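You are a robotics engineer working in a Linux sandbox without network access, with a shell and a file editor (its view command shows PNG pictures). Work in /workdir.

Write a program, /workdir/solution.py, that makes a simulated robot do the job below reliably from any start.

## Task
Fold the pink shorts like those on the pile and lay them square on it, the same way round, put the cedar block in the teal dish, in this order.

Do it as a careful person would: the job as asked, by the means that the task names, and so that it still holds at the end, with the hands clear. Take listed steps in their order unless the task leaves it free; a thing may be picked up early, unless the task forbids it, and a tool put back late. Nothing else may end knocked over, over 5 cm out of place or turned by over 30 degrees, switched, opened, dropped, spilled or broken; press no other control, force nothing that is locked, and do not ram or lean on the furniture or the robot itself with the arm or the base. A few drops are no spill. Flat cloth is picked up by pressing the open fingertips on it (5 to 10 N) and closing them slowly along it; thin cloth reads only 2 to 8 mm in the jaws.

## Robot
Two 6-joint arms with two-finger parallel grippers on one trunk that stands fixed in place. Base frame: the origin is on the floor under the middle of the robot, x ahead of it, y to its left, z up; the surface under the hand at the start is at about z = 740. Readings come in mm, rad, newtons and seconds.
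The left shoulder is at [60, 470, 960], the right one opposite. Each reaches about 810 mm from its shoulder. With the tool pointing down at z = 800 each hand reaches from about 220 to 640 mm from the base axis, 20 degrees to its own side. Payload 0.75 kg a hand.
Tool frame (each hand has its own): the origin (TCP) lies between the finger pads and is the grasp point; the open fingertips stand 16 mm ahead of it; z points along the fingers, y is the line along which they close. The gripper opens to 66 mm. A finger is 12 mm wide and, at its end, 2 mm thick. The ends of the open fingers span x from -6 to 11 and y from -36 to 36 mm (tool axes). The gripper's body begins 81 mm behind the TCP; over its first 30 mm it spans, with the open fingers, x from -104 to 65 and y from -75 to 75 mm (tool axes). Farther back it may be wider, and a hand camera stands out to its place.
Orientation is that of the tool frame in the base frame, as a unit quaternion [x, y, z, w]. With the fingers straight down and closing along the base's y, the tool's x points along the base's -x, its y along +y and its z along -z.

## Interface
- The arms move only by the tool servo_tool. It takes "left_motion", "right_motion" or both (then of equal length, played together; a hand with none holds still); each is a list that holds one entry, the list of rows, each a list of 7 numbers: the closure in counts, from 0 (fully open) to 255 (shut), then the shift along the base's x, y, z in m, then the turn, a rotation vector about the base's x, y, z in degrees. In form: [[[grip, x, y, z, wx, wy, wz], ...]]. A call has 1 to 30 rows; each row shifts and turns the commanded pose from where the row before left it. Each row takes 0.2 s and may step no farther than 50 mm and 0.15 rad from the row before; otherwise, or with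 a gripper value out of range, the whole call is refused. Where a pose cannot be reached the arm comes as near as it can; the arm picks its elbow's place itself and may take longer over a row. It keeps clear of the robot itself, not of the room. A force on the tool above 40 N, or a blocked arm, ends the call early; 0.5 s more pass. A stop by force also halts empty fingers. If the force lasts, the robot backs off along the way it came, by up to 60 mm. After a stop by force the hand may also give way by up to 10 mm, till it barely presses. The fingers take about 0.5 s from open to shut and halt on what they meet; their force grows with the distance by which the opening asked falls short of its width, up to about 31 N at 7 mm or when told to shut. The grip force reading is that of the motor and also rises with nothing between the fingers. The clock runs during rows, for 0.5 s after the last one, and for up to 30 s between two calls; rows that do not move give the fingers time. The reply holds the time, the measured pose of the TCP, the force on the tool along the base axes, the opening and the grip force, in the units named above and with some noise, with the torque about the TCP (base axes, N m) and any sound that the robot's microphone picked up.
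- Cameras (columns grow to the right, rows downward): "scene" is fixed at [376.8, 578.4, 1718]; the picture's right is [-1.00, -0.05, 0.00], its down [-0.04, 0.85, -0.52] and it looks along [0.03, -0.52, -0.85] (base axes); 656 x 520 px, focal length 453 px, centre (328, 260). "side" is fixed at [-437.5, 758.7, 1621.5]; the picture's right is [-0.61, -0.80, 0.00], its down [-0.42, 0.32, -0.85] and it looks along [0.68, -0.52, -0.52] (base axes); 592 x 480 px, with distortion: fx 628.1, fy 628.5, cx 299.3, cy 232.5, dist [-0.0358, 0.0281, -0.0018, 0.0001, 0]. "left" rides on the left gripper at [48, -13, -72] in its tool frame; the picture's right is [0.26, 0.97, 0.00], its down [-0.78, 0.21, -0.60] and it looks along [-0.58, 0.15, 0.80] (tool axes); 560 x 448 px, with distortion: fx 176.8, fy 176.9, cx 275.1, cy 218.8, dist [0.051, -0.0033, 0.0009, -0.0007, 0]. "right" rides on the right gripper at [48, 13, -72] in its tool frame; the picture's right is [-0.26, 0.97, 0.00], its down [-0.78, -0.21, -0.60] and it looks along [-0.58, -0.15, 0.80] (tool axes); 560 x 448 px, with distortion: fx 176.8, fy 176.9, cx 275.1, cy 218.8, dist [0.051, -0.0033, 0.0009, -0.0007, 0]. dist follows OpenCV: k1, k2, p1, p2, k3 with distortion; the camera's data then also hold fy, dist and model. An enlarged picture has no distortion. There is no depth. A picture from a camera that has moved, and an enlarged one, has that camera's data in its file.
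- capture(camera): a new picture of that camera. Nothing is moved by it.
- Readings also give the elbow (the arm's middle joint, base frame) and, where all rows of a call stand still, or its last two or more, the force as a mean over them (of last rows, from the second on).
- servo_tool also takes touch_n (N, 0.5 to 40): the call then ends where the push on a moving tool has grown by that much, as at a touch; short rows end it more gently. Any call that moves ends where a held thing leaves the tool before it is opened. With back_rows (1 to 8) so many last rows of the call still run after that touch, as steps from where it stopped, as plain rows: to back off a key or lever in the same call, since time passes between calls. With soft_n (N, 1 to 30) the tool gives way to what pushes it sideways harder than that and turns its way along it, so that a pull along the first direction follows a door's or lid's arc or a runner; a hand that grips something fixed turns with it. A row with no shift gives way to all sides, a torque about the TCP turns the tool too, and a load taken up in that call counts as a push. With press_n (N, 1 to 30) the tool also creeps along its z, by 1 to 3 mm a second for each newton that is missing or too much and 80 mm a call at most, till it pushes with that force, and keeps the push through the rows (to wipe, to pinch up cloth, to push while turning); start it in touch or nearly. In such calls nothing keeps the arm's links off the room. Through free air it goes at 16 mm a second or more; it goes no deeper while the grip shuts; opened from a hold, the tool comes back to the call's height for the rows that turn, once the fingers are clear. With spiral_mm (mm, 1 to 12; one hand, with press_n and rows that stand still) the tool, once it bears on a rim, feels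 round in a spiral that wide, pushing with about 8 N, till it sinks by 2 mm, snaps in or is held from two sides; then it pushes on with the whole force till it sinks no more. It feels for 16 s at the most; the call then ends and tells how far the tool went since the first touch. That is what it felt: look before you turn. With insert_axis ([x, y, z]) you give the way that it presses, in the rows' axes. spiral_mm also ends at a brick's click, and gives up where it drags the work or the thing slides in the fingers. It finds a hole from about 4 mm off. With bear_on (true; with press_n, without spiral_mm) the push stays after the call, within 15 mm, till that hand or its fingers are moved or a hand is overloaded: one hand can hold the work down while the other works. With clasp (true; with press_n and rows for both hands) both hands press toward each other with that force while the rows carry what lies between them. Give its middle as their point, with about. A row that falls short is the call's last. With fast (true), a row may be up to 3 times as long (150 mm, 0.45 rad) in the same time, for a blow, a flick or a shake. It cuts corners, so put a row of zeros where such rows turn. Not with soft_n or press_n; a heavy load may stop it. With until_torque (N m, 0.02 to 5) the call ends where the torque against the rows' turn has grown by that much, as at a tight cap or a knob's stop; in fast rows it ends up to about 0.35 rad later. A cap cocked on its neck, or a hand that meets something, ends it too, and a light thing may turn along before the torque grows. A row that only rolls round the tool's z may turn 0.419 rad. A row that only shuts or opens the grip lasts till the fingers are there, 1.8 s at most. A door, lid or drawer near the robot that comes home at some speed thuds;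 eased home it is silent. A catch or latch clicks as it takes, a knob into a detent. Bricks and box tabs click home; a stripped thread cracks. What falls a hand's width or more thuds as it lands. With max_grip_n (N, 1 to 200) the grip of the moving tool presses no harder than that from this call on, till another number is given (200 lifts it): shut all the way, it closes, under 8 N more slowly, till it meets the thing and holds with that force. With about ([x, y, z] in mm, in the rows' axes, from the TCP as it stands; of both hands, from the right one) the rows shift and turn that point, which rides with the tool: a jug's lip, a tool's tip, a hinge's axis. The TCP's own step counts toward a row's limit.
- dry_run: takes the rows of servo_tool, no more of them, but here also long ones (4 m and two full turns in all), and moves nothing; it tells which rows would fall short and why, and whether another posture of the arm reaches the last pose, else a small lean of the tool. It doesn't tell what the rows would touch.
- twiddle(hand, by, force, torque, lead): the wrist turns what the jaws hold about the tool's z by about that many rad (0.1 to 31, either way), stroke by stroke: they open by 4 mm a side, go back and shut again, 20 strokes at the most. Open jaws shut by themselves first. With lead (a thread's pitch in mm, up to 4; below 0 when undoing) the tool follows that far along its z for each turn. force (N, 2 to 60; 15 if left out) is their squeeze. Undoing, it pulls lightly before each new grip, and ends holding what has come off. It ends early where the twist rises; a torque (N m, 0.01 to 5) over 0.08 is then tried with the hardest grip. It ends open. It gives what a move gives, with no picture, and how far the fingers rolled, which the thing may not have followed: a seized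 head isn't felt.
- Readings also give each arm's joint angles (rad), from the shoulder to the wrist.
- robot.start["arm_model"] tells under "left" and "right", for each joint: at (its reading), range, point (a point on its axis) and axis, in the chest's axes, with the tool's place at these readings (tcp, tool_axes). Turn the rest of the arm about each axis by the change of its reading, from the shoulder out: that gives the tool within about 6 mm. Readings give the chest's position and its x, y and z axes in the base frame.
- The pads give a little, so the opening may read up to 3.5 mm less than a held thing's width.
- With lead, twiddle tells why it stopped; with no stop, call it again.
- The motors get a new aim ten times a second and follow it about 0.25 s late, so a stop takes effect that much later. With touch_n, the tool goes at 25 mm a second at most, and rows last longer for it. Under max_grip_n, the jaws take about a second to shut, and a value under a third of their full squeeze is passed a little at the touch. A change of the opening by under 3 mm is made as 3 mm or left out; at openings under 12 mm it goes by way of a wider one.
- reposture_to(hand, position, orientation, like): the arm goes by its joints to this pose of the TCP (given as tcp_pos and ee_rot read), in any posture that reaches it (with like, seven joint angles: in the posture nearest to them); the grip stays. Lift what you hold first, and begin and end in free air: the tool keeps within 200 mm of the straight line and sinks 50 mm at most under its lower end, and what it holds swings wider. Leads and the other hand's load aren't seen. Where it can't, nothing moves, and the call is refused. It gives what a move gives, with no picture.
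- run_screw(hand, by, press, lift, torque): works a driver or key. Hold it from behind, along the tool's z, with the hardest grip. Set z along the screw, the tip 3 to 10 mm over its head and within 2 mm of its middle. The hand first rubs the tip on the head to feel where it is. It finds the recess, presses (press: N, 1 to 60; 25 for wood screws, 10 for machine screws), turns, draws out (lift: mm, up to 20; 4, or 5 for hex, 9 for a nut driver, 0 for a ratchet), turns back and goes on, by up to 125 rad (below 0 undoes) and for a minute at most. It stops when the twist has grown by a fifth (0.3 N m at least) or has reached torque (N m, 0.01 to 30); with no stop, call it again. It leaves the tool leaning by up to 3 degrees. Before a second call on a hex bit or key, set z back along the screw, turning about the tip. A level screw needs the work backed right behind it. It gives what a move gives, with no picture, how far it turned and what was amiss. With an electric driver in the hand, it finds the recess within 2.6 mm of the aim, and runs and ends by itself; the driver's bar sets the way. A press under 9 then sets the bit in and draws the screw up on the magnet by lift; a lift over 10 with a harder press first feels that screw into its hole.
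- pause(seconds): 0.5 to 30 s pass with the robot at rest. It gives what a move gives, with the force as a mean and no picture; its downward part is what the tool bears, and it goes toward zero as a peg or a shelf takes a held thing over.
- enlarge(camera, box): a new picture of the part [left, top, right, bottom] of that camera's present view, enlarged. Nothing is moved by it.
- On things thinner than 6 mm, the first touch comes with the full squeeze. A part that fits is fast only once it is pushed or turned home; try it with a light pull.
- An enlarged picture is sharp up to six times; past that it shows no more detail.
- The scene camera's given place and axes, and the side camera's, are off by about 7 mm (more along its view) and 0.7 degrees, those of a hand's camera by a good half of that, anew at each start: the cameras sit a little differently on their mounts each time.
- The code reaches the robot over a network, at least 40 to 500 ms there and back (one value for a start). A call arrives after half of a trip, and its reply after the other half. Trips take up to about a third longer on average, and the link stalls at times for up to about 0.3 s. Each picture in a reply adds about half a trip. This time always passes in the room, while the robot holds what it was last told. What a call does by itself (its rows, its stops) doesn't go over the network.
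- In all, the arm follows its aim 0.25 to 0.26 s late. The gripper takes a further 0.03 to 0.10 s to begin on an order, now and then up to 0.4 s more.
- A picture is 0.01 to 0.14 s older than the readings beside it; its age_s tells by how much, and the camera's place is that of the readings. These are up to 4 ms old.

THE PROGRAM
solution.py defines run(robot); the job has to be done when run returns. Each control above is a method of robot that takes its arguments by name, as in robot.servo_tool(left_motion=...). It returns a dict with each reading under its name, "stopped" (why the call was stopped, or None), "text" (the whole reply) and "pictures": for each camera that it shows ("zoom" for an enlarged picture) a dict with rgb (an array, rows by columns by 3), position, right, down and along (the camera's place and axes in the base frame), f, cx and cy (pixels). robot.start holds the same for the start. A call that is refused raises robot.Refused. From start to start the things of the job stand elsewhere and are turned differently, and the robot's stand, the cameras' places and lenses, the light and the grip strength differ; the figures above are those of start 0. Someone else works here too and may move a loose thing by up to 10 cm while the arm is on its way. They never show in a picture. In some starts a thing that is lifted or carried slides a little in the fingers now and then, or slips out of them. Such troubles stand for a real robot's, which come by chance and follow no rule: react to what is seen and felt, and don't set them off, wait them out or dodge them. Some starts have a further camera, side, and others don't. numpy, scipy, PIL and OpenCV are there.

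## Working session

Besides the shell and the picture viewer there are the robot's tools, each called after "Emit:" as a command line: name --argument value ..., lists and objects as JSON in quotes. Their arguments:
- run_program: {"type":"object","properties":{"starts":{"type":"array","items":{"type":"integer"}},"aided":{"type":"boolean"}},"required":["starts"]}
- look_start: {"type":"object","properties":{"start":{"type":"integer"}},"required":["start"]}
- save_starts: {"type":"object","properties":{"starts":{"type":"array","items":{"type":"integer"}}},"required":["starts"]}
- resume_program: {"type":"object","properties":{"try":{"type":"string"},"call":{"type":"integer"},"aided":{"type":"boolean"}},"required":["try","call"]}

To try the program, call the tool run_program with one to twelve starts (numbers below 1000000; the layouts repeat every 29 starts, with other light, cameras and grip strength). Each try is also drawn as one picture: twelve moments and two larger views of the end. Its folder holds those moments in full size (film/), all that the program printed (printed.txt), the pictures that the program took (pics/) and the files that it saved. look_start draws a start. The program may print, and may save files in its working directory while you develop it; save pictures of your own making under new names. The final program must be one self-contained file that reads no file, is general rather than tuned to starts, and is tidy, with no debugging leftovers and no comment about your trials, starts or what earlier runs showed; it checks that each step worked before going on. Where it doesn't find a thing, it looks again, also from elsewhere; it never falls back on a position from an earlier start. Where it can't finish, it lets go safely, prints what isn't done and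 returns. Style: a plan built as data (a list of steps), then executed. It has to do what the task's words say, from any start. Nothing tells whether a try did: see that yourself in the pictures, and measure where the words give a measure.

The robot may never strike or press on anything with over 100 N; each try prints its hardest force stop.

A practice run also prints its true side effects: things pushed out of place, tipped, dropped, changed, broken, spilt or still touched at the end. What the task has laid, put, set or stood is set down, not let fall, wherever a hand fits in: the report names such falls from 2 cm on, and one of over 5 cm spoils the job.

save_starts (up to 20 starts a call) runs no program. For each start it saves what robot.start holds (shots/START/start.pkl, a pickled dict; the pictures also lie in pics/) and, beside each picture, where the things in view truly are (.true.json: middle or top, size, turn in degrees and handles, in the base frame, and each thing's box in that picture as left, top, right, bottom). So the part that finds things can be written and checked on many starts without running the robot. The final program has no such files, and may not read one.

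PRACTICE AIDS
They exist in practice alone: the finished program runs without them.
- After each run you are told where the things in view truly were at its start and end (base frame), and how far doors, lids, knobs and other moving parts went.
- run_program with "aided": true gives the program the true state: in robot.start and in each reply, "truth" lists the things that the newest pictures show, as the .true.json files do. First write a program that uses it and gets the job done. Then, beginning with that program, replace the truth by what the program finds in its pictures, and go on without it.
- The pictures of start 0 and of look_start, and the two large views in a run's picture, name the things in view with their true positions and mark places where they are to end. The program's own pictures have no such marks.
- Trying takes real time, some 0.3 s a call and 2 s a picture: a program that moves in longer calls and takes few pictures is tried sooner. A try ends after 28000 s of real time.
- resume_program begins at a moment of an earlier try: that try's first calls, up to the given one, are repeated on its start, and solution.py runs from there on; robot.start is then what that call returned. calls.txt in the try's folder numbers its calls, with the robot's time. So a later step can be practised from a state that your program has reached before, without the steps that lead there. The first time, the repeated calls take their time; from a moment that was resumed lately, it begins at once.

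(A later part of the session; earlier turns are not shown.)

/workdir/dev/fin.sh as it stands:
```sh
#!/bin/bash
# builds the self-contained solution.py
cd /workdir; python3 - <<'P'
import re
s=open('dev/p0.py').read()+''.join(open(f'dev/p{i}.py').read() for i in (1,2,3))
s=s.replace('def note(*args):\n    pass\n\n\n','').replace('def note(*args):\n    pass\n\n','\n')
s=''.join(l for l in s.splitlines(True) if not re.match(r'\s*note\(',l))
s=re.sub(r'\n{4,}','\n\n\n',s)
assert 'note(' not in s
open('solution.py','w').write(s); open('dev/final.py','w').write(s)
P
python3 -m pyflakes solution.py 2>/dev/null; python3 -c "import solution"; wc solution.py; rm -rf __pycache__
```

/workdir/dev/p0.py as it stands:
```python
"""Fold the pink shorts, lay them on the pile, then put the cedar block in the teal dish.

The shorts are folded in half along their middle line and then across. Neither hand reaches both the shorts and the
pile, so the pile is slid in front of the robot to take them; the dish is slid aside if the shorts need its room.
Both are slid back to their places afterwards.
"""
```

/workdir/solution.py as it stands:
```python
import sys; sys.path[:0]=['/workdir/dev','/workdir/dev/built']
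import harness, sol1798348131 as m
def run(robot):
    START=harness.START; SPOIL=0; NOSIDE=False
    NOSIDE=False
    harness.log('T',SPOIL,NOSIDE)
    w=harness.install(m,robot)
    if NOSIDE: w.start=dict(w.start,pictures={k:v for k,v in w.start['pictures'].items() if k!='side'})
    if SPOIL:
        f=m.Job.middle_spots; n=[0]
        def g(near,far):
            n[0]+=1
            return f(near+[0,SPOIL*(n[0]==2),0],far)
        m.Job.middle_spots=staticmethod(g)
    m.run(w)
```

View /workdir/dev/v.png

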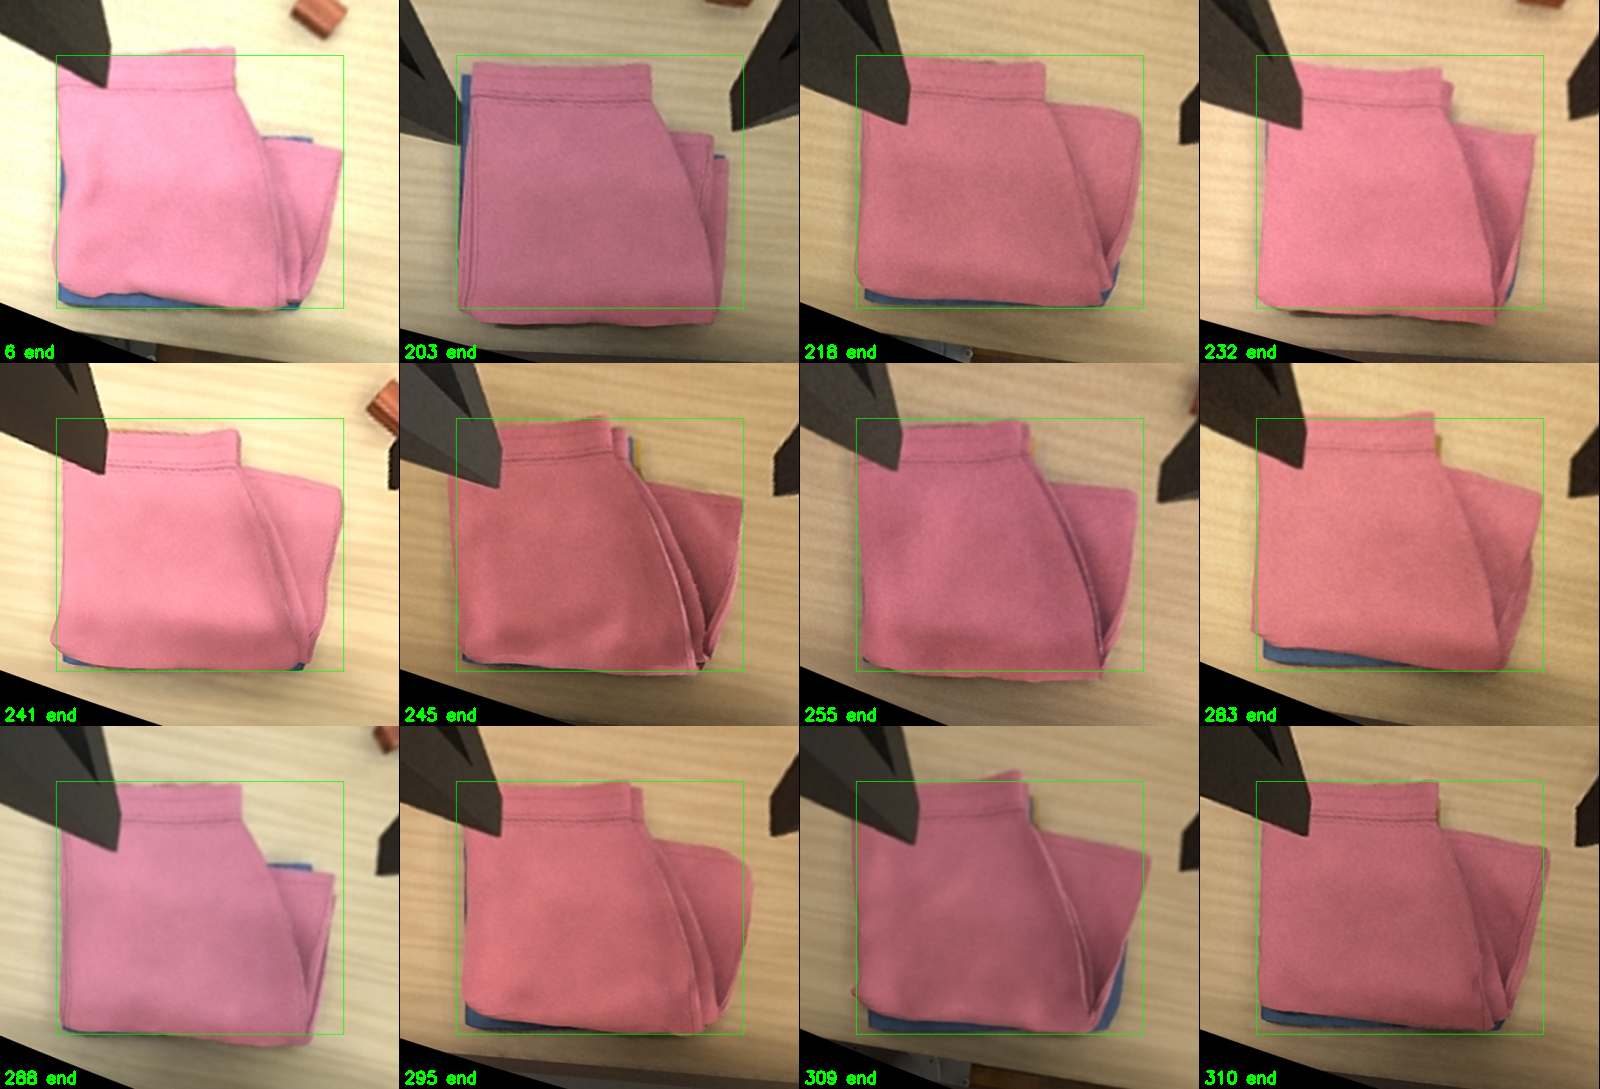

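```bash
cd /workdir; for i in 1 2 3; do cp dev/p$i.py dev/p${i}_051.py; done; bash dev/fin.sh; cp solution.py dev/final_051.py; diff dev/final_047.py solution.py
```

```text
 1232  8209 66612 solution.py
504c504,512
<     def pinch(self, spots, depth, first=OPEN):
---
>     def level(self, hand):
>         """Roll a hand that the push has tipped sideways, so that both its fingers bear alike."""
>         across = self.true(hand, self.read(hand))[1].apply([0.0, 1.0, 0.0])
>         tipped = np.clip(np.degrees(np.arcsin(across[2])), -1.5, 2.5)
>         if abs(tipped) > 0.25:
>             tip, tool = self.aim(hand)
>             self.move({hand: (tip, turn(-1.2 * tipped, np.cross(across, UP)) * tool)})
> 
>     def pinch(self, spots, depth, first=OPEN, levelled=None):
507a516,517
>         if levelled:
>             self.level(levelled)
726c736
<         if not arms.pinch(self.spots, depth=12):
---
>         if not arms.pinch(self.spots, depth=12, levelled=RIGHT):
```

Emit:
run_program --starts '[319,320,321,322,324,325,326,327,328,329,330,331]'

```text
start 319: the program ran to its end; ended at 398 s after 315 calls; force stops 0; side effects: none; picture: runs/051_start319/film.png
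truly, at the start (base frame, mm): pink shorts middle [426.0, 90.0, 743.0], its own corners (two of the hem, then the upper outer ends) [[188.0, -227.0, 746.0], [188.0, 407.0, 746.0], [668.0, 289.0, 746.0], [667.0, -105.0, 750.0]], the middle of its top edge [668.0, 90.0, 743.0], 100% lying open; cedar block middle [622.0, -364.0, 751.0], turned 84.0 degrees; teal dish top [558.0, 427.0, 744.0], turned -95.0 degrees; folded blue shorts middle [311.0, -415.0, 764.0], turned -91.0 degrees; folded yellow shorts middle [317.0, -420.0, 748.0], turned -94.0 degrees; teal dish middle [558.0, 427.0, 751.0], turned -95.0 degrees
truly, at the end (base frame, mm): pink shorts middle [313.0, -421.0, 781.0], its own corners (two of the hem, then the upper outer ends) [[375.0, -585.0, 764.0], [396.0, -586.0, 771.0], [447.0, -496.0, 774.0], [455.0, -478.0, 794.0]], the middle of its top edge [465.0, -299.0, 777.0], 30% lying open; cedar block middle [548.0, 422.0, 755.0], turned 173.0 degrees; teal dish top [558.0, 427.0, 744.0], turned -95.0 degrees; folded blue shorts middle [335.0, -419.0, 764.0], turned -93.0 degrees; folded yellow shorts middle [351.0, -420.0, 748.0], turned -96.0 degrees; teal dish middle [558.0, 427.0, 751.0], turned -95.0 degrees
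The folded shorts seem to lie up to 16 mm off the pile's edges.

start 320: the program ran to its end; ended at 288 s after 226 calls; force stops 0; side effects: none; picture: runs/051_start320/film.png
truly, at the start (base frame, mm): pink shorts middle [426.0, -10.0, 743.0], its own corners (two of the hem, then the upper outer ends) [[188.0, -327.0, 746.0], [188.0, 307.0, 746.0], [668.0, 189.0, 746.0], [667.0, -205.0, 750.0]], the middle of its top edge [668.0, -10.0, 743.0], 100% lying open; cedar block middle [546.0, -484.0, 751.0], turned 44.0 degrees; teal dish top [602.0, 303.0, 744.0], turned -94.0 degrees; folded blue shorts middle [329.0, -504.0, 764.0], turned -86.0 degrees; folded yellow shorts middle [336.0, -509.0, 748.0], turned -88.0 degrees; teal dish middle [602.0, 303.0, 751.0], turned -94.0 degrees
truly, at the end (base frame, mm): pink shorts middle [327.0, -501.0, 781.0], its own corners (two of the hem, then the upper outer ends) [[418.0, -648.0, 773.0], [429.0, -662.0, 778.0], [470.0, -554.0, 772.0], [475.0, -523.0, 797.0]], the middle of its top edge [453.0, -357.0, 775.0], 30% lying open; cedar block middle [606.0, 308.0, 755.0], turned 161.0 degrees; teal dish top [608.0, 311.0, 744.0], turned -93.0 degrees; folded blue shorts middle [342.0, -514.0, 764.0], turned -82.0 degrees; folded yellow shorts middle [351.0, -511.0, 748.0], turned -85.0 degrees; teal dish middle [608.0, 311.0, 751.0], turned -93.0 degrees

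start 321: the program ran to its end; ended at 257 s after 190 calls; force stops 0; side effects: none; picture: runs/051_start321/film.png
truly, at the start (base frame, mm): pink shorts middle [426.0, -10.0, 743.0], its own corners (two of the hem, then the upper outer ends) [[188.0, -327.0, 746.0], [188.0, 307.0, 746.0], [668.0, 189.0, 746.0], [667.0, -205.0, 750.0]], the middle of its top edge [668.0, -10.0, 743.0], 100% lying open; cedar block middle [604.0, -350.0, 751.0], turned -61.0 degrees; teal dish top [456.0, 394.0, 744.0], turned -90.0 degrees; teal dish middle [456.0, 394.0, 751.0], turned -90.0 degrees
truly, at the end (base frame, mm): pink shorts middle [327.0, -498.0, 781.0], its own corners (two of the hem, then the upper outer ends) [[393.0, -667.0, 770.0], [405.0, -670.0, 776.0], [462.0, -560.0, 772.0], [468.0, -538.0, 805.0]], the middle of its top edge [471.0, -362.0, 777.0], 31% lying open; cedar block middle [454.0, 388.0, 755.0], turned 168.0 degrees; teal dish top [456.0, 394.0, 744.0], turned -90.0 degrees; folded blue shorts middle [340.0, -508.0, 764.0], turned -87.0 degrees; folded yellow shorts middle [349.0, -507.0, 748.0], turned -89.0 degrees; teal dish middle [456.0, 394.0, 751.0], turned -90.0 degrees

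start 322: the program ran to its end; ended at 241 s after 198 calls; force stops 0; side effects: none; picture: runs/051_start322/film.png
truly, at the start (base frame, mm): pink shorts middle [426.0, 90.0, 743.0], its own corners (two of the hem, then the upper outer ends) [[188.0, -227.0, 746.0], [188.0, 407.0, 746.0], [668.0, 289.0, 746.0], [667.0, -105.0, 750.0]], the middle of its top edge [668.0, 90.0, 743.0], 100% lying open; cedar block middle [638.0, -433.0, 751.0], turned -116.0 degrees; teal dish top [612.0, 424.0, 744.0], turned -82.0 degrees
truly, at the end (base frame, mm): pink shorts middle [344.0, -400.0, 782.0], its own corners (two of the hem, then the upper outer ends) [[396.0, -534.0, 773.0], [428.0, -568.0, 770.0], [493.0, -449.0, 774.0], [498.0, -433.0, 790.0]], the middle of its top edge [484.0, -254.0, 775.0], 31% lying open; cedar block middle [613.0, 421.0, 755.0], turned -6.0 degrees; teal dish top [612.0, 424.0, 744.0], turned -82.0 degrees; folded blue shorts middle [367.0, -418.0, 764.0], turned -89.0 degrees; folded yellow shorts middle [376.0, -413.0, 748.0], turned -92.0 degrees; teal dish middle [612.0, 424.0, 751.0], turned -82.0 degrees

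start 324: the program ran to its end; ended at 316 s after 241 calls; force stops 0; side effects: none; picture: runs/051_start324/film.png
truly, at the start (base frame, mm): pink shorts middle [426.0, 90.0, 743.0], its own corners (two of the hem, then the upper outer ends) [[188.0, -227.0, 746.0], [188.0, 407.0, 746.0], [668.0, 289.0, 746.0], [667.0, -105.0, 750.0]], the middle of its top edge [668.0, 90.0, 743.0], 100% lying open; cedar block middle [659.0, -393.0, 751.0], turned -101.0 degrees; teal dish top [521.0, 498.0, 744.0], turned -113.0 degrees; folded blue shorts middle [310.0, -417.0, 764.0], turned -89.0 degrees; folded yellow shorts middle [317.0, -423.0, 748.0], turned -92.0 degrees; teal dish middle [521.0, 498.0, 751.0], turned -113.0 degrees
truly, at the end (base frame, mm): pink shorts middle [315.0, -391.0, 782.0], its own corners (two of the hem, then the upper outer ends) [[333.0, -524.0, 773.0], [365.0, -572.0, 776.0], [474.0, -442.0, 776.0], [473.0, -432.0, 798.0]], the middle of its top edge [464.0, -246.0, 775.0], 31% lying open; cedar block middle [510.0, 500.0, 755.0], turned -24.0 degrees; teal dish top [521.0, 498.0, 744.0], turned -113.0 degrees; folded blue shorts middle [341.0, -410.0, 764.0], turned -88.0 degrees; folded yellow shorts middle [348.0, -411.0, 748.0], turned -90.0 degrees; teal dish middle [521.0, 498.0, 751.0], turned -113.0 degrees
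The folded shorts seem to lie up to 22 mm off the pile's edges.

start 325: the program ran to its end; ended at 264 s after 201 calls; force stops 0; side effects: none; picture: runs/051_start325/film.png
truly, at the start (base frame, mm): pink shorts middle [476.0, 40.0, 743.0], its own corners (two of the hem, then the upper outer ends) [[238.0, -277.0, 746.0], [238.0, 357.0, 746.0], [718.0, 239.0, 746.0], [717.0, -155.0, 750.0]], the middle of its top edge [718.0, 40.0, 743.0], 100% lying open; cedar block middle [620.0, -338.0, 751.0], turned -118.0 degrees; teal dish top [611.0, 401.0, 744.0], turned -87.0 degrees; folded blue shorts middle [372.0, -458.0, 764.0], turned -83.0 degrees; folded yellow shorts middle [379.0, -463.0, 748.0], turned -85.0 degrees
truly, at the end (base frame, mm): pink shorts middle [367.0, -437.0, 781.0], its own corners (two of the hem, then the upper outer ends) [[439.0, -596.0, 773.0], [438.0, -610.0, 776.0], [525.0, -451.0, 770.0], [524.0, -474.0, 788.0]], the middle of its top edge [500.0, -280.0, 789.0], 31% lying open; cedar block middle [615.0, 401.0, 755.0], turned -7.0 degrees; teal dish top [611.0, 401.0, 744.0], turned -87.0 degrees; folded blue shorts middle [378.0, -450.0, 764.0], turned -82.0 degrees; folded yellow shorts middle [389.0, -441.0, 748.0], turned -85.0 degrees; teal dish middle [611.0, 401.0, 751.0], turned -87.0 degrees

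start 326: the program ran to its end; ended at 247 s after 194 calls; force stops 0; side effects: none; picture: runs/051_start326/film.png
truly, at the start (base frame, mm): pink shorts middle [476.0, 40.0, 743.0], its own corners (two of the hem, then the upper outer ends) [[238.0, -277.0, 746.0], [238.0, 357.0, 746.0], [718.0, 239.0, 746.0], [717.0, -155.0, 750.0]], the middle of its top edge [718.0, 40.0, 743.0], 100% lying open; cedar block middle [646.0, -395.0, 751.0], turned -134.0 degrees; teal dish top [451.0, 439.0, 744.0], turned -82.0 degrees; teal dish middle [451.0, 439.0, 751.0], turned -82.0 degrees; folded blue shorts middle [367.0, -443.0, 764.0], turned -84.0 degrees; folded yellow shorts middle [373.0, -448.0, 748.0], turned -87.0 degrees
truly, at the end (base frame, mm): pink shorts middle [358.0, -424.0, 783.0], its own corners (two of the hem, then the upper outer ends) [[415.0, -552.0, 773.0], [455.0, -591.0, 770.0], [501.0, -459.0, 774.0], [510.0, -443.0, 795.0]], the middle of its top edge [473.0, -269.0, 769.0], 31% lying open; cedar block middle [451.0, 433.0, 755.0], turned -4.0 degrees; teal dish top [451.0, 439.0, 744.0], turned -82.0 degrees; folded blue shorts middle [378.0, -444.0, 764.0], turned -85.0 degrees; folded yellow shorts middle [386.0, -443.0, 748.0], turned -88.0 degrees; teal dish middle [451.0, 439.0, 751.0], turned -82.0 degrees

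start 327: the program ran to its end; ended at 277 s after 190 calls; force stops 0; side effects: none; picture: runs/051_start327/film.png
truly, at the start (base frame, mm): pink shorts middle [426.0, -10.0, 743.0], its own corners (two of the hem, then the upper outer ends) [[188.0, -327.0, 746.0], [188.0, 307.0, 746.0], [668.0, 189.0, 746.0], [667.0, -205.0, 750.0]], the middle of its top edge [668.0, -10.0, 743.0], 100% lying open; cedar block middle [614.0, -477.0, 751.0], turned 45.0 degrees; teal dish top [555.0, 341.0, 744.0], turned -103.0 degrees; folded blue shorts middle [333.0, -503.0, 764.0], turned -94.0 degrees; folded yellow shorts middle [339.0, -509.0, 748.0], turned -97.0 degrees; teal dish middle [555.0, 341.0, 751.0], turned -103.0 degrees
truly, at the end (base frame, mm): pink shorts middle [317.0, -482.0, 781.0], its own corners (two of the hem, then the upper outer ends) [[358.0, -661.0, 773.0], [384.0, -664.0, 772.0], [456.0, -548.0, 773.0], [460.0, -526.0, 792.0]], the middle of its top edge [466.0, -355.0, 774.0], 31% lying open; cedar block middle [552.0, 339.0, 755.0], turned 164.0 degrees; teal dish top [555.0, 341.0, 744.0], turned -103.0 degrees; folded blue shorts middle [336.0, -501.0, 764.0], turned -96.0 degrees; folded yellow shorts middle [345.0, -499.0, 748.0], turned -98.0 degrees; teal dish middle [555.0, 341.0, 751.0], turned -103.0 degrees

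start 328: the program ran to its end; ended at 341 s after 196 calls; force stops 0; side effects: none; picture: runs/051_start328/film.png
truly, at the start (base frame, mm): pink shorts middle [426.0, -10.0, 743.0], its own corners (two of the hem, then the upper outer ends) [[188.0, -327.0, 746.0], [188.0, 307.0, 746.0], [668.0, 189.0, 746.0], [667.0, -205.0, 750.0]], the middle of its top edge [668.0, -10.0, 743.0], 100% lying open; cedar block middle [594.0, -419.0, 751.0], turned 57.0 degrees; teal dish top [430.0, 363.0, 744.0], turned -94.0 degrees; folded blue shorts middle [335.0, -496.0, 764.0], turned -84.0 degrees; folded yellow shorts middle [341.0, -501.0, 748.0], turned -87.0 degrees; teal dish middle [430.0, 363.0, 751.0], turned -94.0 degrees
truly, at the end (base frame, mm): pink shorts middle [326.0, -484.0, 782.0], its own corners (two of the hem, then the upper outer ends) [[392.0, -645.0, 771.0], [409.0, -654.0, 768.0], [451.0, -547.0, 773.0], [459.0, -528.0, 800.0]], the middle of its top edge [457.0, -349.0, 776.0], 30% lying open; cedar block middle [434.0, 360.0, 755.0], turned 163.0 degrees; teal dish top [431.0, 363.0, 744.0], turned -94.0 degrees; folded blue shorts middle [328.0, -496.0, 764.0], turned -87.0 degrees; folded yellow shorts middle [342.0, -477.0, 748.0], turned -90.0 degrees; teal dish middle [431.0, 363.0, 751.0], turned -94.0 degrees

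start 329: the program ran to its end; ended at 385 s after 218 calls; force stops 0; side effects: none; picture: runs/051_start329/film.png
truly, at the start (base frame, mm): pink shorts middle [476.0, -60.0, 743.0], its own corners (two of the hem, then the upper outer ends) [[238.0, -377.0, 746.0], [238.0, 257.0, 746.0], [718.0, 139.0, 746.0], [717.0, -255.0, 750.0]], the middle of its top edge [718.0, -60.0, 743.0], 100% lying open; cedar block middle [615.0, -551.0, 751.0], turned 141.0 degrees; teal dish top [531.0, 336.0, 744.0], turned -76.0 degrees; folded blue shorts middle [410.0, -549.0, 764.0], turned -85.0 degrees; teal dish middle [531.0, 336.0, 751.0], turned -76.0 degrees; folded yellow shorts middle [417.0, -554.0, 748.0], turned -88.0 degrees
truly, at the end (base frame, mm): pink shorts middle [392.0, -531.0, 783.0], its own corners (two of the hem, then the upper outer ends) [[476.0, -663.0, 781.0], [485.0, -702.0, 772.0], [540.0, -572.0, 773.0], [534.0, -569.0, 796.0]], the middle of its top edge [520.0, -381.0, 781.0], 30% lying open; cedar block middle [528.0, 336.0, 755.0], turned -17.0 degrees; teal dish top [531.0, 336.0, 744.0], turned -76.0 degrees; folded blue shorts middle [411.0, -553.0, 764.0], turned -88.0 degrees; folded yellow shorts middle [418.0, -553.0, 748.0], turned -90.0 degrees; teal dish middle [531.0, 336.0, 751.0], turned -76.0 degrees

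start 330: the program ran to its end; ended at 275 s after 191 calls; force stops 0; side effects: none; picture: runs/051_start330/film.png
truly, at the start (base frame, mm): pink shorts middle [426.0, 40.0, 743.0], its own corners (two of the hem, then the upper outer ends) [[188.0, -277.0, 746.0], [188.0, 357.0, 746.0], [668.0, 239.0, 746.0], [667.0, -155.0, 750.0]], the middle of its top edge [668.0, 40.0, 743.0], 100% lying open; cedar block middle [639.0, -344.0, 751.0], turned -55.0 degrees; teal dish top [526.0, 395.0, 744.0], turned -76.0 degrees; teal dish middle [526.0, 395.0, 751.0], turned -76.0 degrees; folded blue shorts middle [400.0, -472.0, 764.0], turned -91.0 degrees; folded yellow shorts middle [406.0, -477.0, 748.0], turned -93.0 degrees
truly, at the end (base frame, mm): pink shorts middle [387.0, -460.0, 782.0], its own corners (two of the hem, then the upper outer ends) [[448.0, -631.0, 770.0], [472.0, -619.0, 775.0], [519.0, -523.0, 772.0], [526.0, -525.0, 793.0]], the middle of its top edge [536.0, -332.0, 778.0], 30% lying open; cedar block middle [530.0, 398.0, 755.0], turned 171.0 degrees; teal dish top [526.0, 395.0, 744.0], turned -76.0 degrees; folded blue shorts middle [387.0, -479.0, 764.0], turned -91.0 degrees; folded yellow shorts middle [403.0, -479.0, 748.0], turned -93.0 degrees; teal dish middle [526.0, 395.0, 751.0], turned -76.0 degrees

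start 331: the program ran to its end; ended at 241 s after 179 calls; force stops 0; side effects: none; picture: runs/051_start331/film.png
truly, at the start (base frame, mm): pink shorts middle [426.0, -10.0, 743.0], its own corners (two of the hem, then the upper outer ends) [[188.0, -327.0, 746.0], [188.0, 307.0, 746.0], [668.0, 189.0, 746.0], [667.0, -205.0, 750.0]], the middle of its top edge [668.0, -10.0, 743.0], 100% lying open; cedar block middle [605.0, -389.0, 751.0], turned 91.0 degrees; teal dish top [604.0, 335.0, 744.0], turned -96.0 degrees; teal dish middle [604.0, 335.0, 751.0], turned -96.0 degrees
truly, at the end (base frame, mm): pink shorts middle [387.0, -478.0, 781.0], its own corners (two of the hem, then the upper outer ends) [[417.0, -642.0, 774.0], [437.0, -658.0, 778.0], [551.0, -535.0, 770.0], [541.0, -519.0, 799.0]], the middle of its top edge [541.0, -339.0, 777.0], 32% lying open; cedar block middle [601.0, 333.0, 755.0], turned -15.0 degrees; teal dish top [604.0, 335.0, 744.0], turned -96.0 degrees; folded blue shorts middle [410.0, -504.0, 764.0], turned -91.0 degrees; folded yellow shorts middle [417.0, -504.0, 748.0], turned -93.0 degrees; teal dish middle [604.0, 335.0, 751.0], turned -96.0 degrees
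The folded shorts seem to lie up to 16 mm off the pile's edges.
```

```bash
cd /workdir; cat dev/uc.py; cat dev/un.py; python3 dev/uv.py 051; python3 dev/uc.py <<'E'
319 313 -421 375 -585 764 396 -586 771 447 -496 774 455 -478 794 465 -299 777 335 -419 -93
320 327 -501 418 -648 773 429 -662 778 470 -554 772 475 -523 797 453 -357 775 342 -514 -82
321 327 -498 393 -667 770 405 -670 776 462 -560 772 468 -538 805 471 -362 777 340 -508 -87
322 344 -400 396 -534 773 428 -568 770 493 -449 774 498 -433 790 484 -254 775 367 -418 -89
324 315 -391 333 -524 773 365 -572 776 474 -442 776 473 -432 798 464 -246 775 341 -410 -88
325 367 -437 439 -596 773 438 -610 776 525 -451 770 524 -474 788 500 -280 789 378 -450 -82
326 358 -424 415 -552 773 455 -591 770 501 -459 774 510 -443 795 473 -269 769 378 -444 -85
327 317 -482 358 -661 773 384 -664 772 456 -548 773 460 -526 792 466 -355 774 336 -501 -96
328 326 -484 392 -645 771 409 -654 768 451 -547 773 459 -528 800 457 -349 776 328 -496 -87
329 392 -531 476 -663 781 485 -702 772 540 -572 773 534 -569 796 520 -381 781 411 -553 -88
330 387 -460 448 -631 770 472 -619 775 519 -523 772 526 -525 793 536 -332 778 387 -479 -91
331 387 -478 417 -642 774 437 -658 778 551 -535 770 541 -519 799 541 -339 777 410 -504 -91
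E
```

```text
import sys,numpy as np
sys.path.insert(0,'/workdir/dev'); import sol
# lines: start | pinkmid xy | 5 corners xyz | blue x y yaw
for l in sys.stdin:
    a=[float(x) for x in l.split()]
    if not a: continue
    F=sol.Frame(a[-3],a[-2],a[-1]+90); P=np.array(a[3:18]).reshape(5,3); q=F.local(P)
    print(int(a[0]),'mid',F.local(np.array(a[1:3])).round(),'far',[int(x) for x in q[2:,0]-139],'hem far',[int(x) for x in q[:2,0]-139],'right',[int(x) for x in -q[:2,1]-158.5],'left',int(q[4,1]-158.5),'z',[int(z) for z in P[:,2]-772])
# unaided runs: extents of the final packet along the true pile's axes, from the last scene picture.
# The camera's small error is taken out with the true waistband corner. stdin: start blue x y yaw, far(true max), right(true max)
import sys,glob,numpy as np
sys.path.insert(0,'/workdir/dev'); import sol, json
from geo import load
run=sys.argv[1]
for l in sys.stdin:
    s,x,y,yaw,far,right=map(float,l.split()); d=f'/workdir/runs/{run}_start{int(s)}'
    fs=[f for f in sorted(glob.glob(d+'/pics/*_right.png')) if 1150<json.load(open(f[:-3]+'json'))['position'][2]<1200]
    P=sol.Picture('right',load(fs[0]),np.zeros(6)) if 0 else None
    out=[]
    for f in fs[-1:]+[g for g in sorted(glob.glob(d+'/pics/*_right.png')) if json.load(open(g[:-3]+'json'))['position'][2]>1200][-1:]:
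        P=sol.Picture('right',load(f),np.zeros(6)); X,Y=np.mgrid[100:700:2,-800:100:2]; pts=np.stack([X,Y,X*0+785],-1)
        import cv2
        e=(sol.evidence([P],pts,'pink')>0).astype(np.uint8); e=cv2.morphologyEx(e,cv2.MORPH_OPEN,np.ones((3,3)))
        n,lab,st,_=cv2.connectedComponentsWithStats(e); e=lab==1+st[1:,4].argmax()
        (c,(a,b),ang)=cv2.minAreaRect(pts[e][:,:2].astype(np.float32))
        q=sol.Frame(0,0,yaw+90).local(pts[e]); L,W=np.ptp(q,axis=0)
        out.append(f"{f[-13:-10]} size {L:.0f}x{W:.0f} near {L-278-far:.0f} left {W-317-right:.0f}")
    print(int(s),'far',far,'right',right,*out)
319 mid [-22.  -3.] far [-23, -16, -15] hem far [-90, -69] right [5, 5] left -31 z [-8, -1, 2, 22, 5]
320 mid [-13.  15.] far [-17, -8, -7] hem far [-82, -73] right [-15, 0] left -18 z [1, 6, 0, 25, 3]
321 mid [-12.  11.] far [-19, -12, 0] hem far [-94, -82] right [3, 6] left -19 z [-2, 4, 0, 33, 5]
322 mid [-23.  18.] far [-13, -8, -19] hem far [-112, -80] right [-42, -7] left 3 z [1, -2, 2, 18, 3]
324 mid [-25.  20.] far [-7, -7, -10] hem far [-150, -120] right [-44, 4] left 1 z [1, 4, 4, 26, 3]
325 mid [-9. 14.] far [6, 2, 5] hem far [-98, -101] right [-5, 8] left -7 z [1, 4, -2, 16, 17]
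326 mid [-18.  22.] far [-17, -7, -29] hem far [-111, -75] right [-47, -5] left 7 z [1, -2, 2, 23, -3]
327 mid [-21.  17.] far [-14, -13, -24] hem far [-100, -74] right [-1, -1] left 0 z [1, 0, 1, 20, 2]
328 mid [-1. 12.] far [-18, -9, -2] hem far [-82, -66] right [-6, 3] left -18 z [-1, -4, 1, 28, 4]
329 mid [-18.  23.] far [-10, -16, -24] hem far [-77, -70] right [-46, -7] left 9 z [9, 0, 1, 24, 9]
330 mid [-0. 19.] far [-6, 0, 7] hem far [-75, -51] right [-7, -20] left -8 z [-2, 3, 0, 21, 6]
331 mid [-23.  26.] far [2, -7, -10] hem far [-129, -109] right [-20, -4] left 8 z [2, 6, -2, 27, 5]
```

View /workdir/dev/v.png

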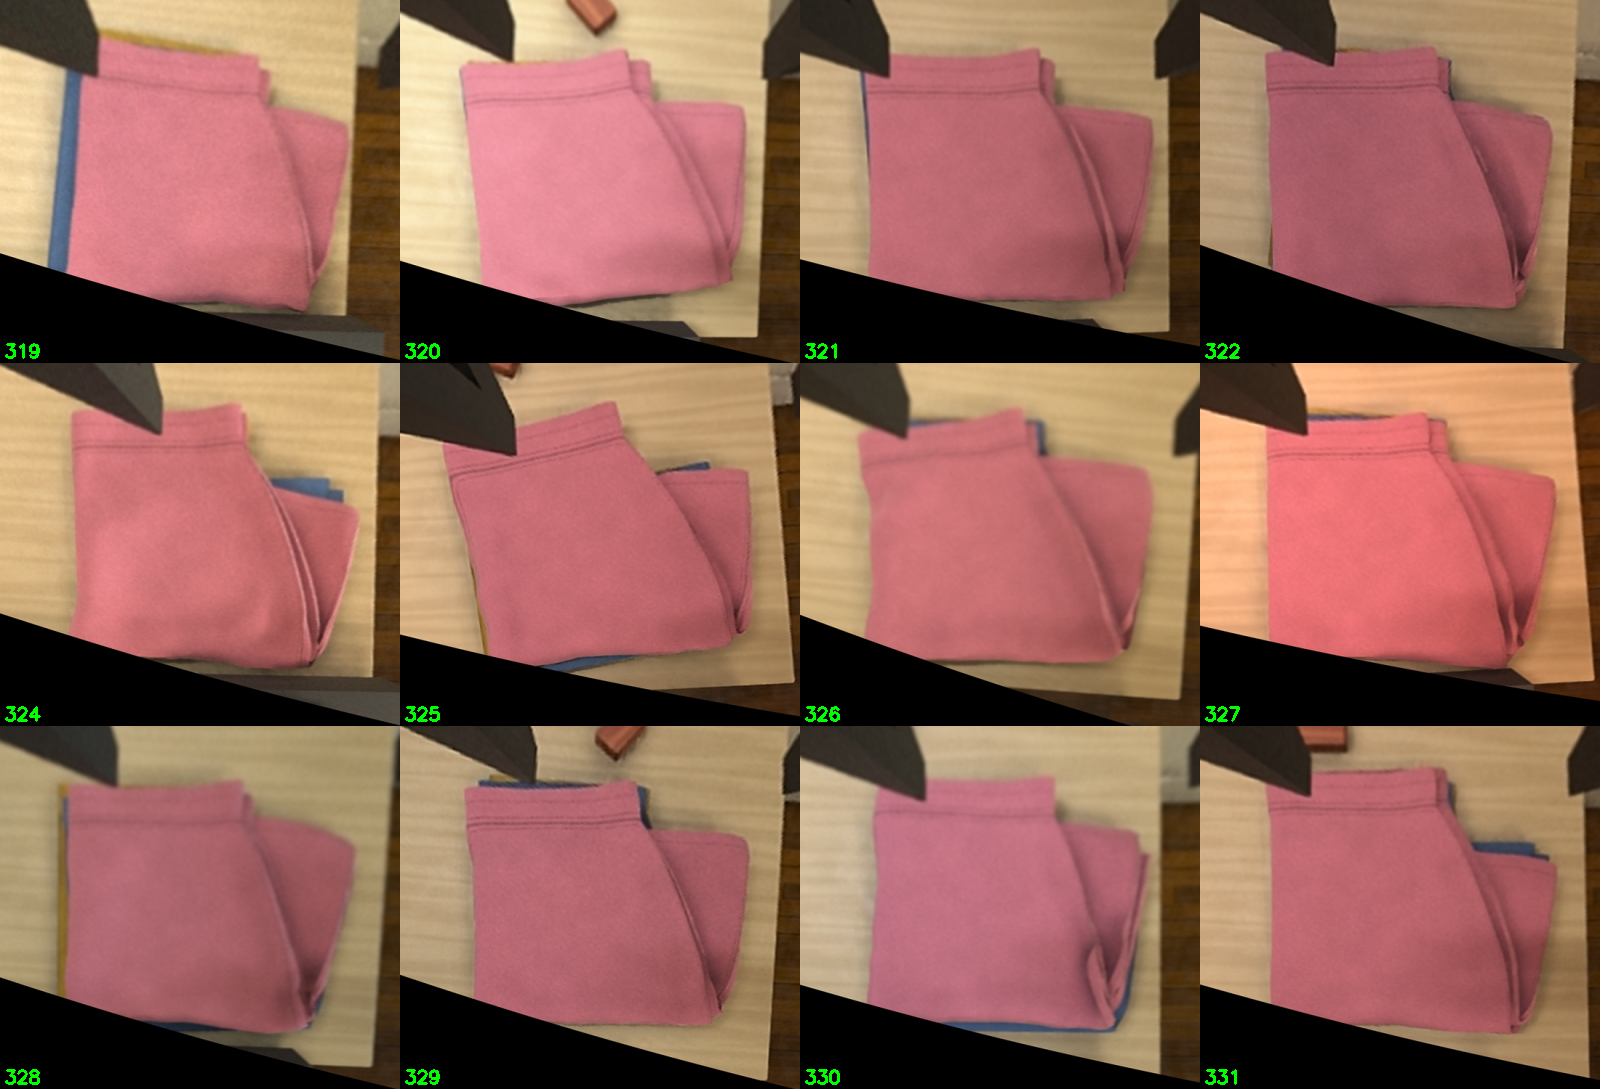

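```bash
cd /workdir; python3 dev/un.py 051 <<'E'
319 335 -419 -93 -15 5
320 342 -514 -82 -7 0
321 340 -508 -87 0 6
322 367 -418 -89 -8 -7
324 341 -410 -88 -7 4
325 378 -450 -82 6 8
326 378 -444 -85 -7 -5
327 336 -501 -96 -13 -1
328 328 -496 -87 -2 3
329 411 -553 -88 -10 -7
330 387 -479 -91 7 -7
331 410 -504 -91 2 -4
E
ls runs/051_start324/film runs/051_start324/pics | tail -70 | tr '\n' ' '; cat dev/uv.py
```

```text
319 far -15.0 right 5.0 288 size 283x299 near 20 left -23
320 far -7.0 right 0.0 185 size 277x307 near 6 left -10
321 far 0.0 right 6.0 159 size 280x316 near 2 left -7
322 far -8.0 right -7.0 148 size 286x307 near 16 left -3
324 far -7.0 right 4.0 198 size 295x318 near 24 left -3
325 far 6.0 right 8.0 170 size 282x325 near -2 left -0
326 far -7.0 right -5.0 146 size 283x324 near 12 left 12
327 far -13.0 right -1.0 162 size 273x319 near 8 left 3
328 far -2.0 right 3.0 169 size 284x322 near 8 left 2
329 far -10.0 right -7.0 196 size 269x304 near 1 left -6
330 far 7.0 right -7.0 161 size 275x302 near -10 left -8
331 far 2.0 right -4.0 147 size 289x314 near 9 left 1
166_scene.json 166_scene.png 167_side.json 167_side.png 176_right.json 176_right.png 177_scene.json 177_scene.png 178_side.json 178_side.png 187_right.json 187_right.png 188_scene.json 188_scene.png 189_side.json 189_side.png 198_right.json 198_right.png 199_scene.json 199_scene.png 200_side.json 200_side.png 203_right.json 203_right.png 204_scene.json 204_scene.png 205_side.json 205_side.png 208_right.json 208_right.png 209_scene.json 209_scene.png 210_side.json 210_side.png 223_left.json 223_left.png 224_scene.json 224_scene.png 225_side.json 225_side.png 228_left.json 228_left.png 229_scene.json 229_scene.png 230_side.json 230_side.png 238_left.json 238_left.png 239_scene.json 239_scene.png 240_side.json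 240_side.png 243_left.json 243_left.png 244_scene.json 244_scene.png 245_side.json 245_side.png 251_left.json 251_left.png 252_scene.json 252_scene.png 253_side.json 253_side.png 260_left.json 260_left.png 261_scene.json 261_scene.png 262_side.json 262_side.png import sys,glob,cv2,json,numpy as np
sys.path.insert(0,'/workdir/dev')
from geo import *
import sol
# unaided runs: last view of the packet from above. usage: uv.py RUN [W] [starts]
run=sys.argv[1]; W=int(sys.argv[2]) if len(sys.argv)>2 else 400; ims=[]
for d in sorted(glob.glob(f'/workdir/runs/{run}_start*'),key=lambda f:int(f.split('start')[1])):
    s=d.split('start')[1]
    if len(sys.argv)>3 and s not in sys.argv[3:]: continue
    fs=[f for f in sorted(glob.glob(d+'/pics/*_right.png')) if 1150<json.load(open(f[:-3]+'json'))['position'][2]<1200]
    p=load(fs[-1]); P=sol.Picture('right',p,np.zeros(6))
    x,y=np.mgrid[100:700:5,-800:100:5]; pts=np.stack([x,y,x*0+785],-1); e=sol.evidence([P],pts,'pink')>0
    c=pts[e].mean(0) if e.any() else np.array([350,-450,785])
    U,V=np.meshgrid(np.arange(200,-200,-.8),np.arange(220,-220,-.8),indexing='ij'); uv=P.pixels(sol.Frame(c[0],c[1],0).at(U,V,783)).astype(np.float32)
    im=cv2.remap(p['rgb'],uv[...,0],uv[...,1],cv2.INTER_CUBIC); im=cv2.resize(im,(W,int(W*10/11)),interpolation=cv2.INTER_AREA)
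    cv2.putText(im,s,(4,im.shape[0]-6),0,0.6,(0,255,0),2); ims.append(im)
cols=min(4,len(ims))
while len(ims)%cols: ims.append(ims[0]*0)
cv2.imwrite('/workdir/dev/v.png',np.vstack([np.hstack(ims[i:i+cols]) for i in range(0,len(ims),cols)])[...,::-1])
```

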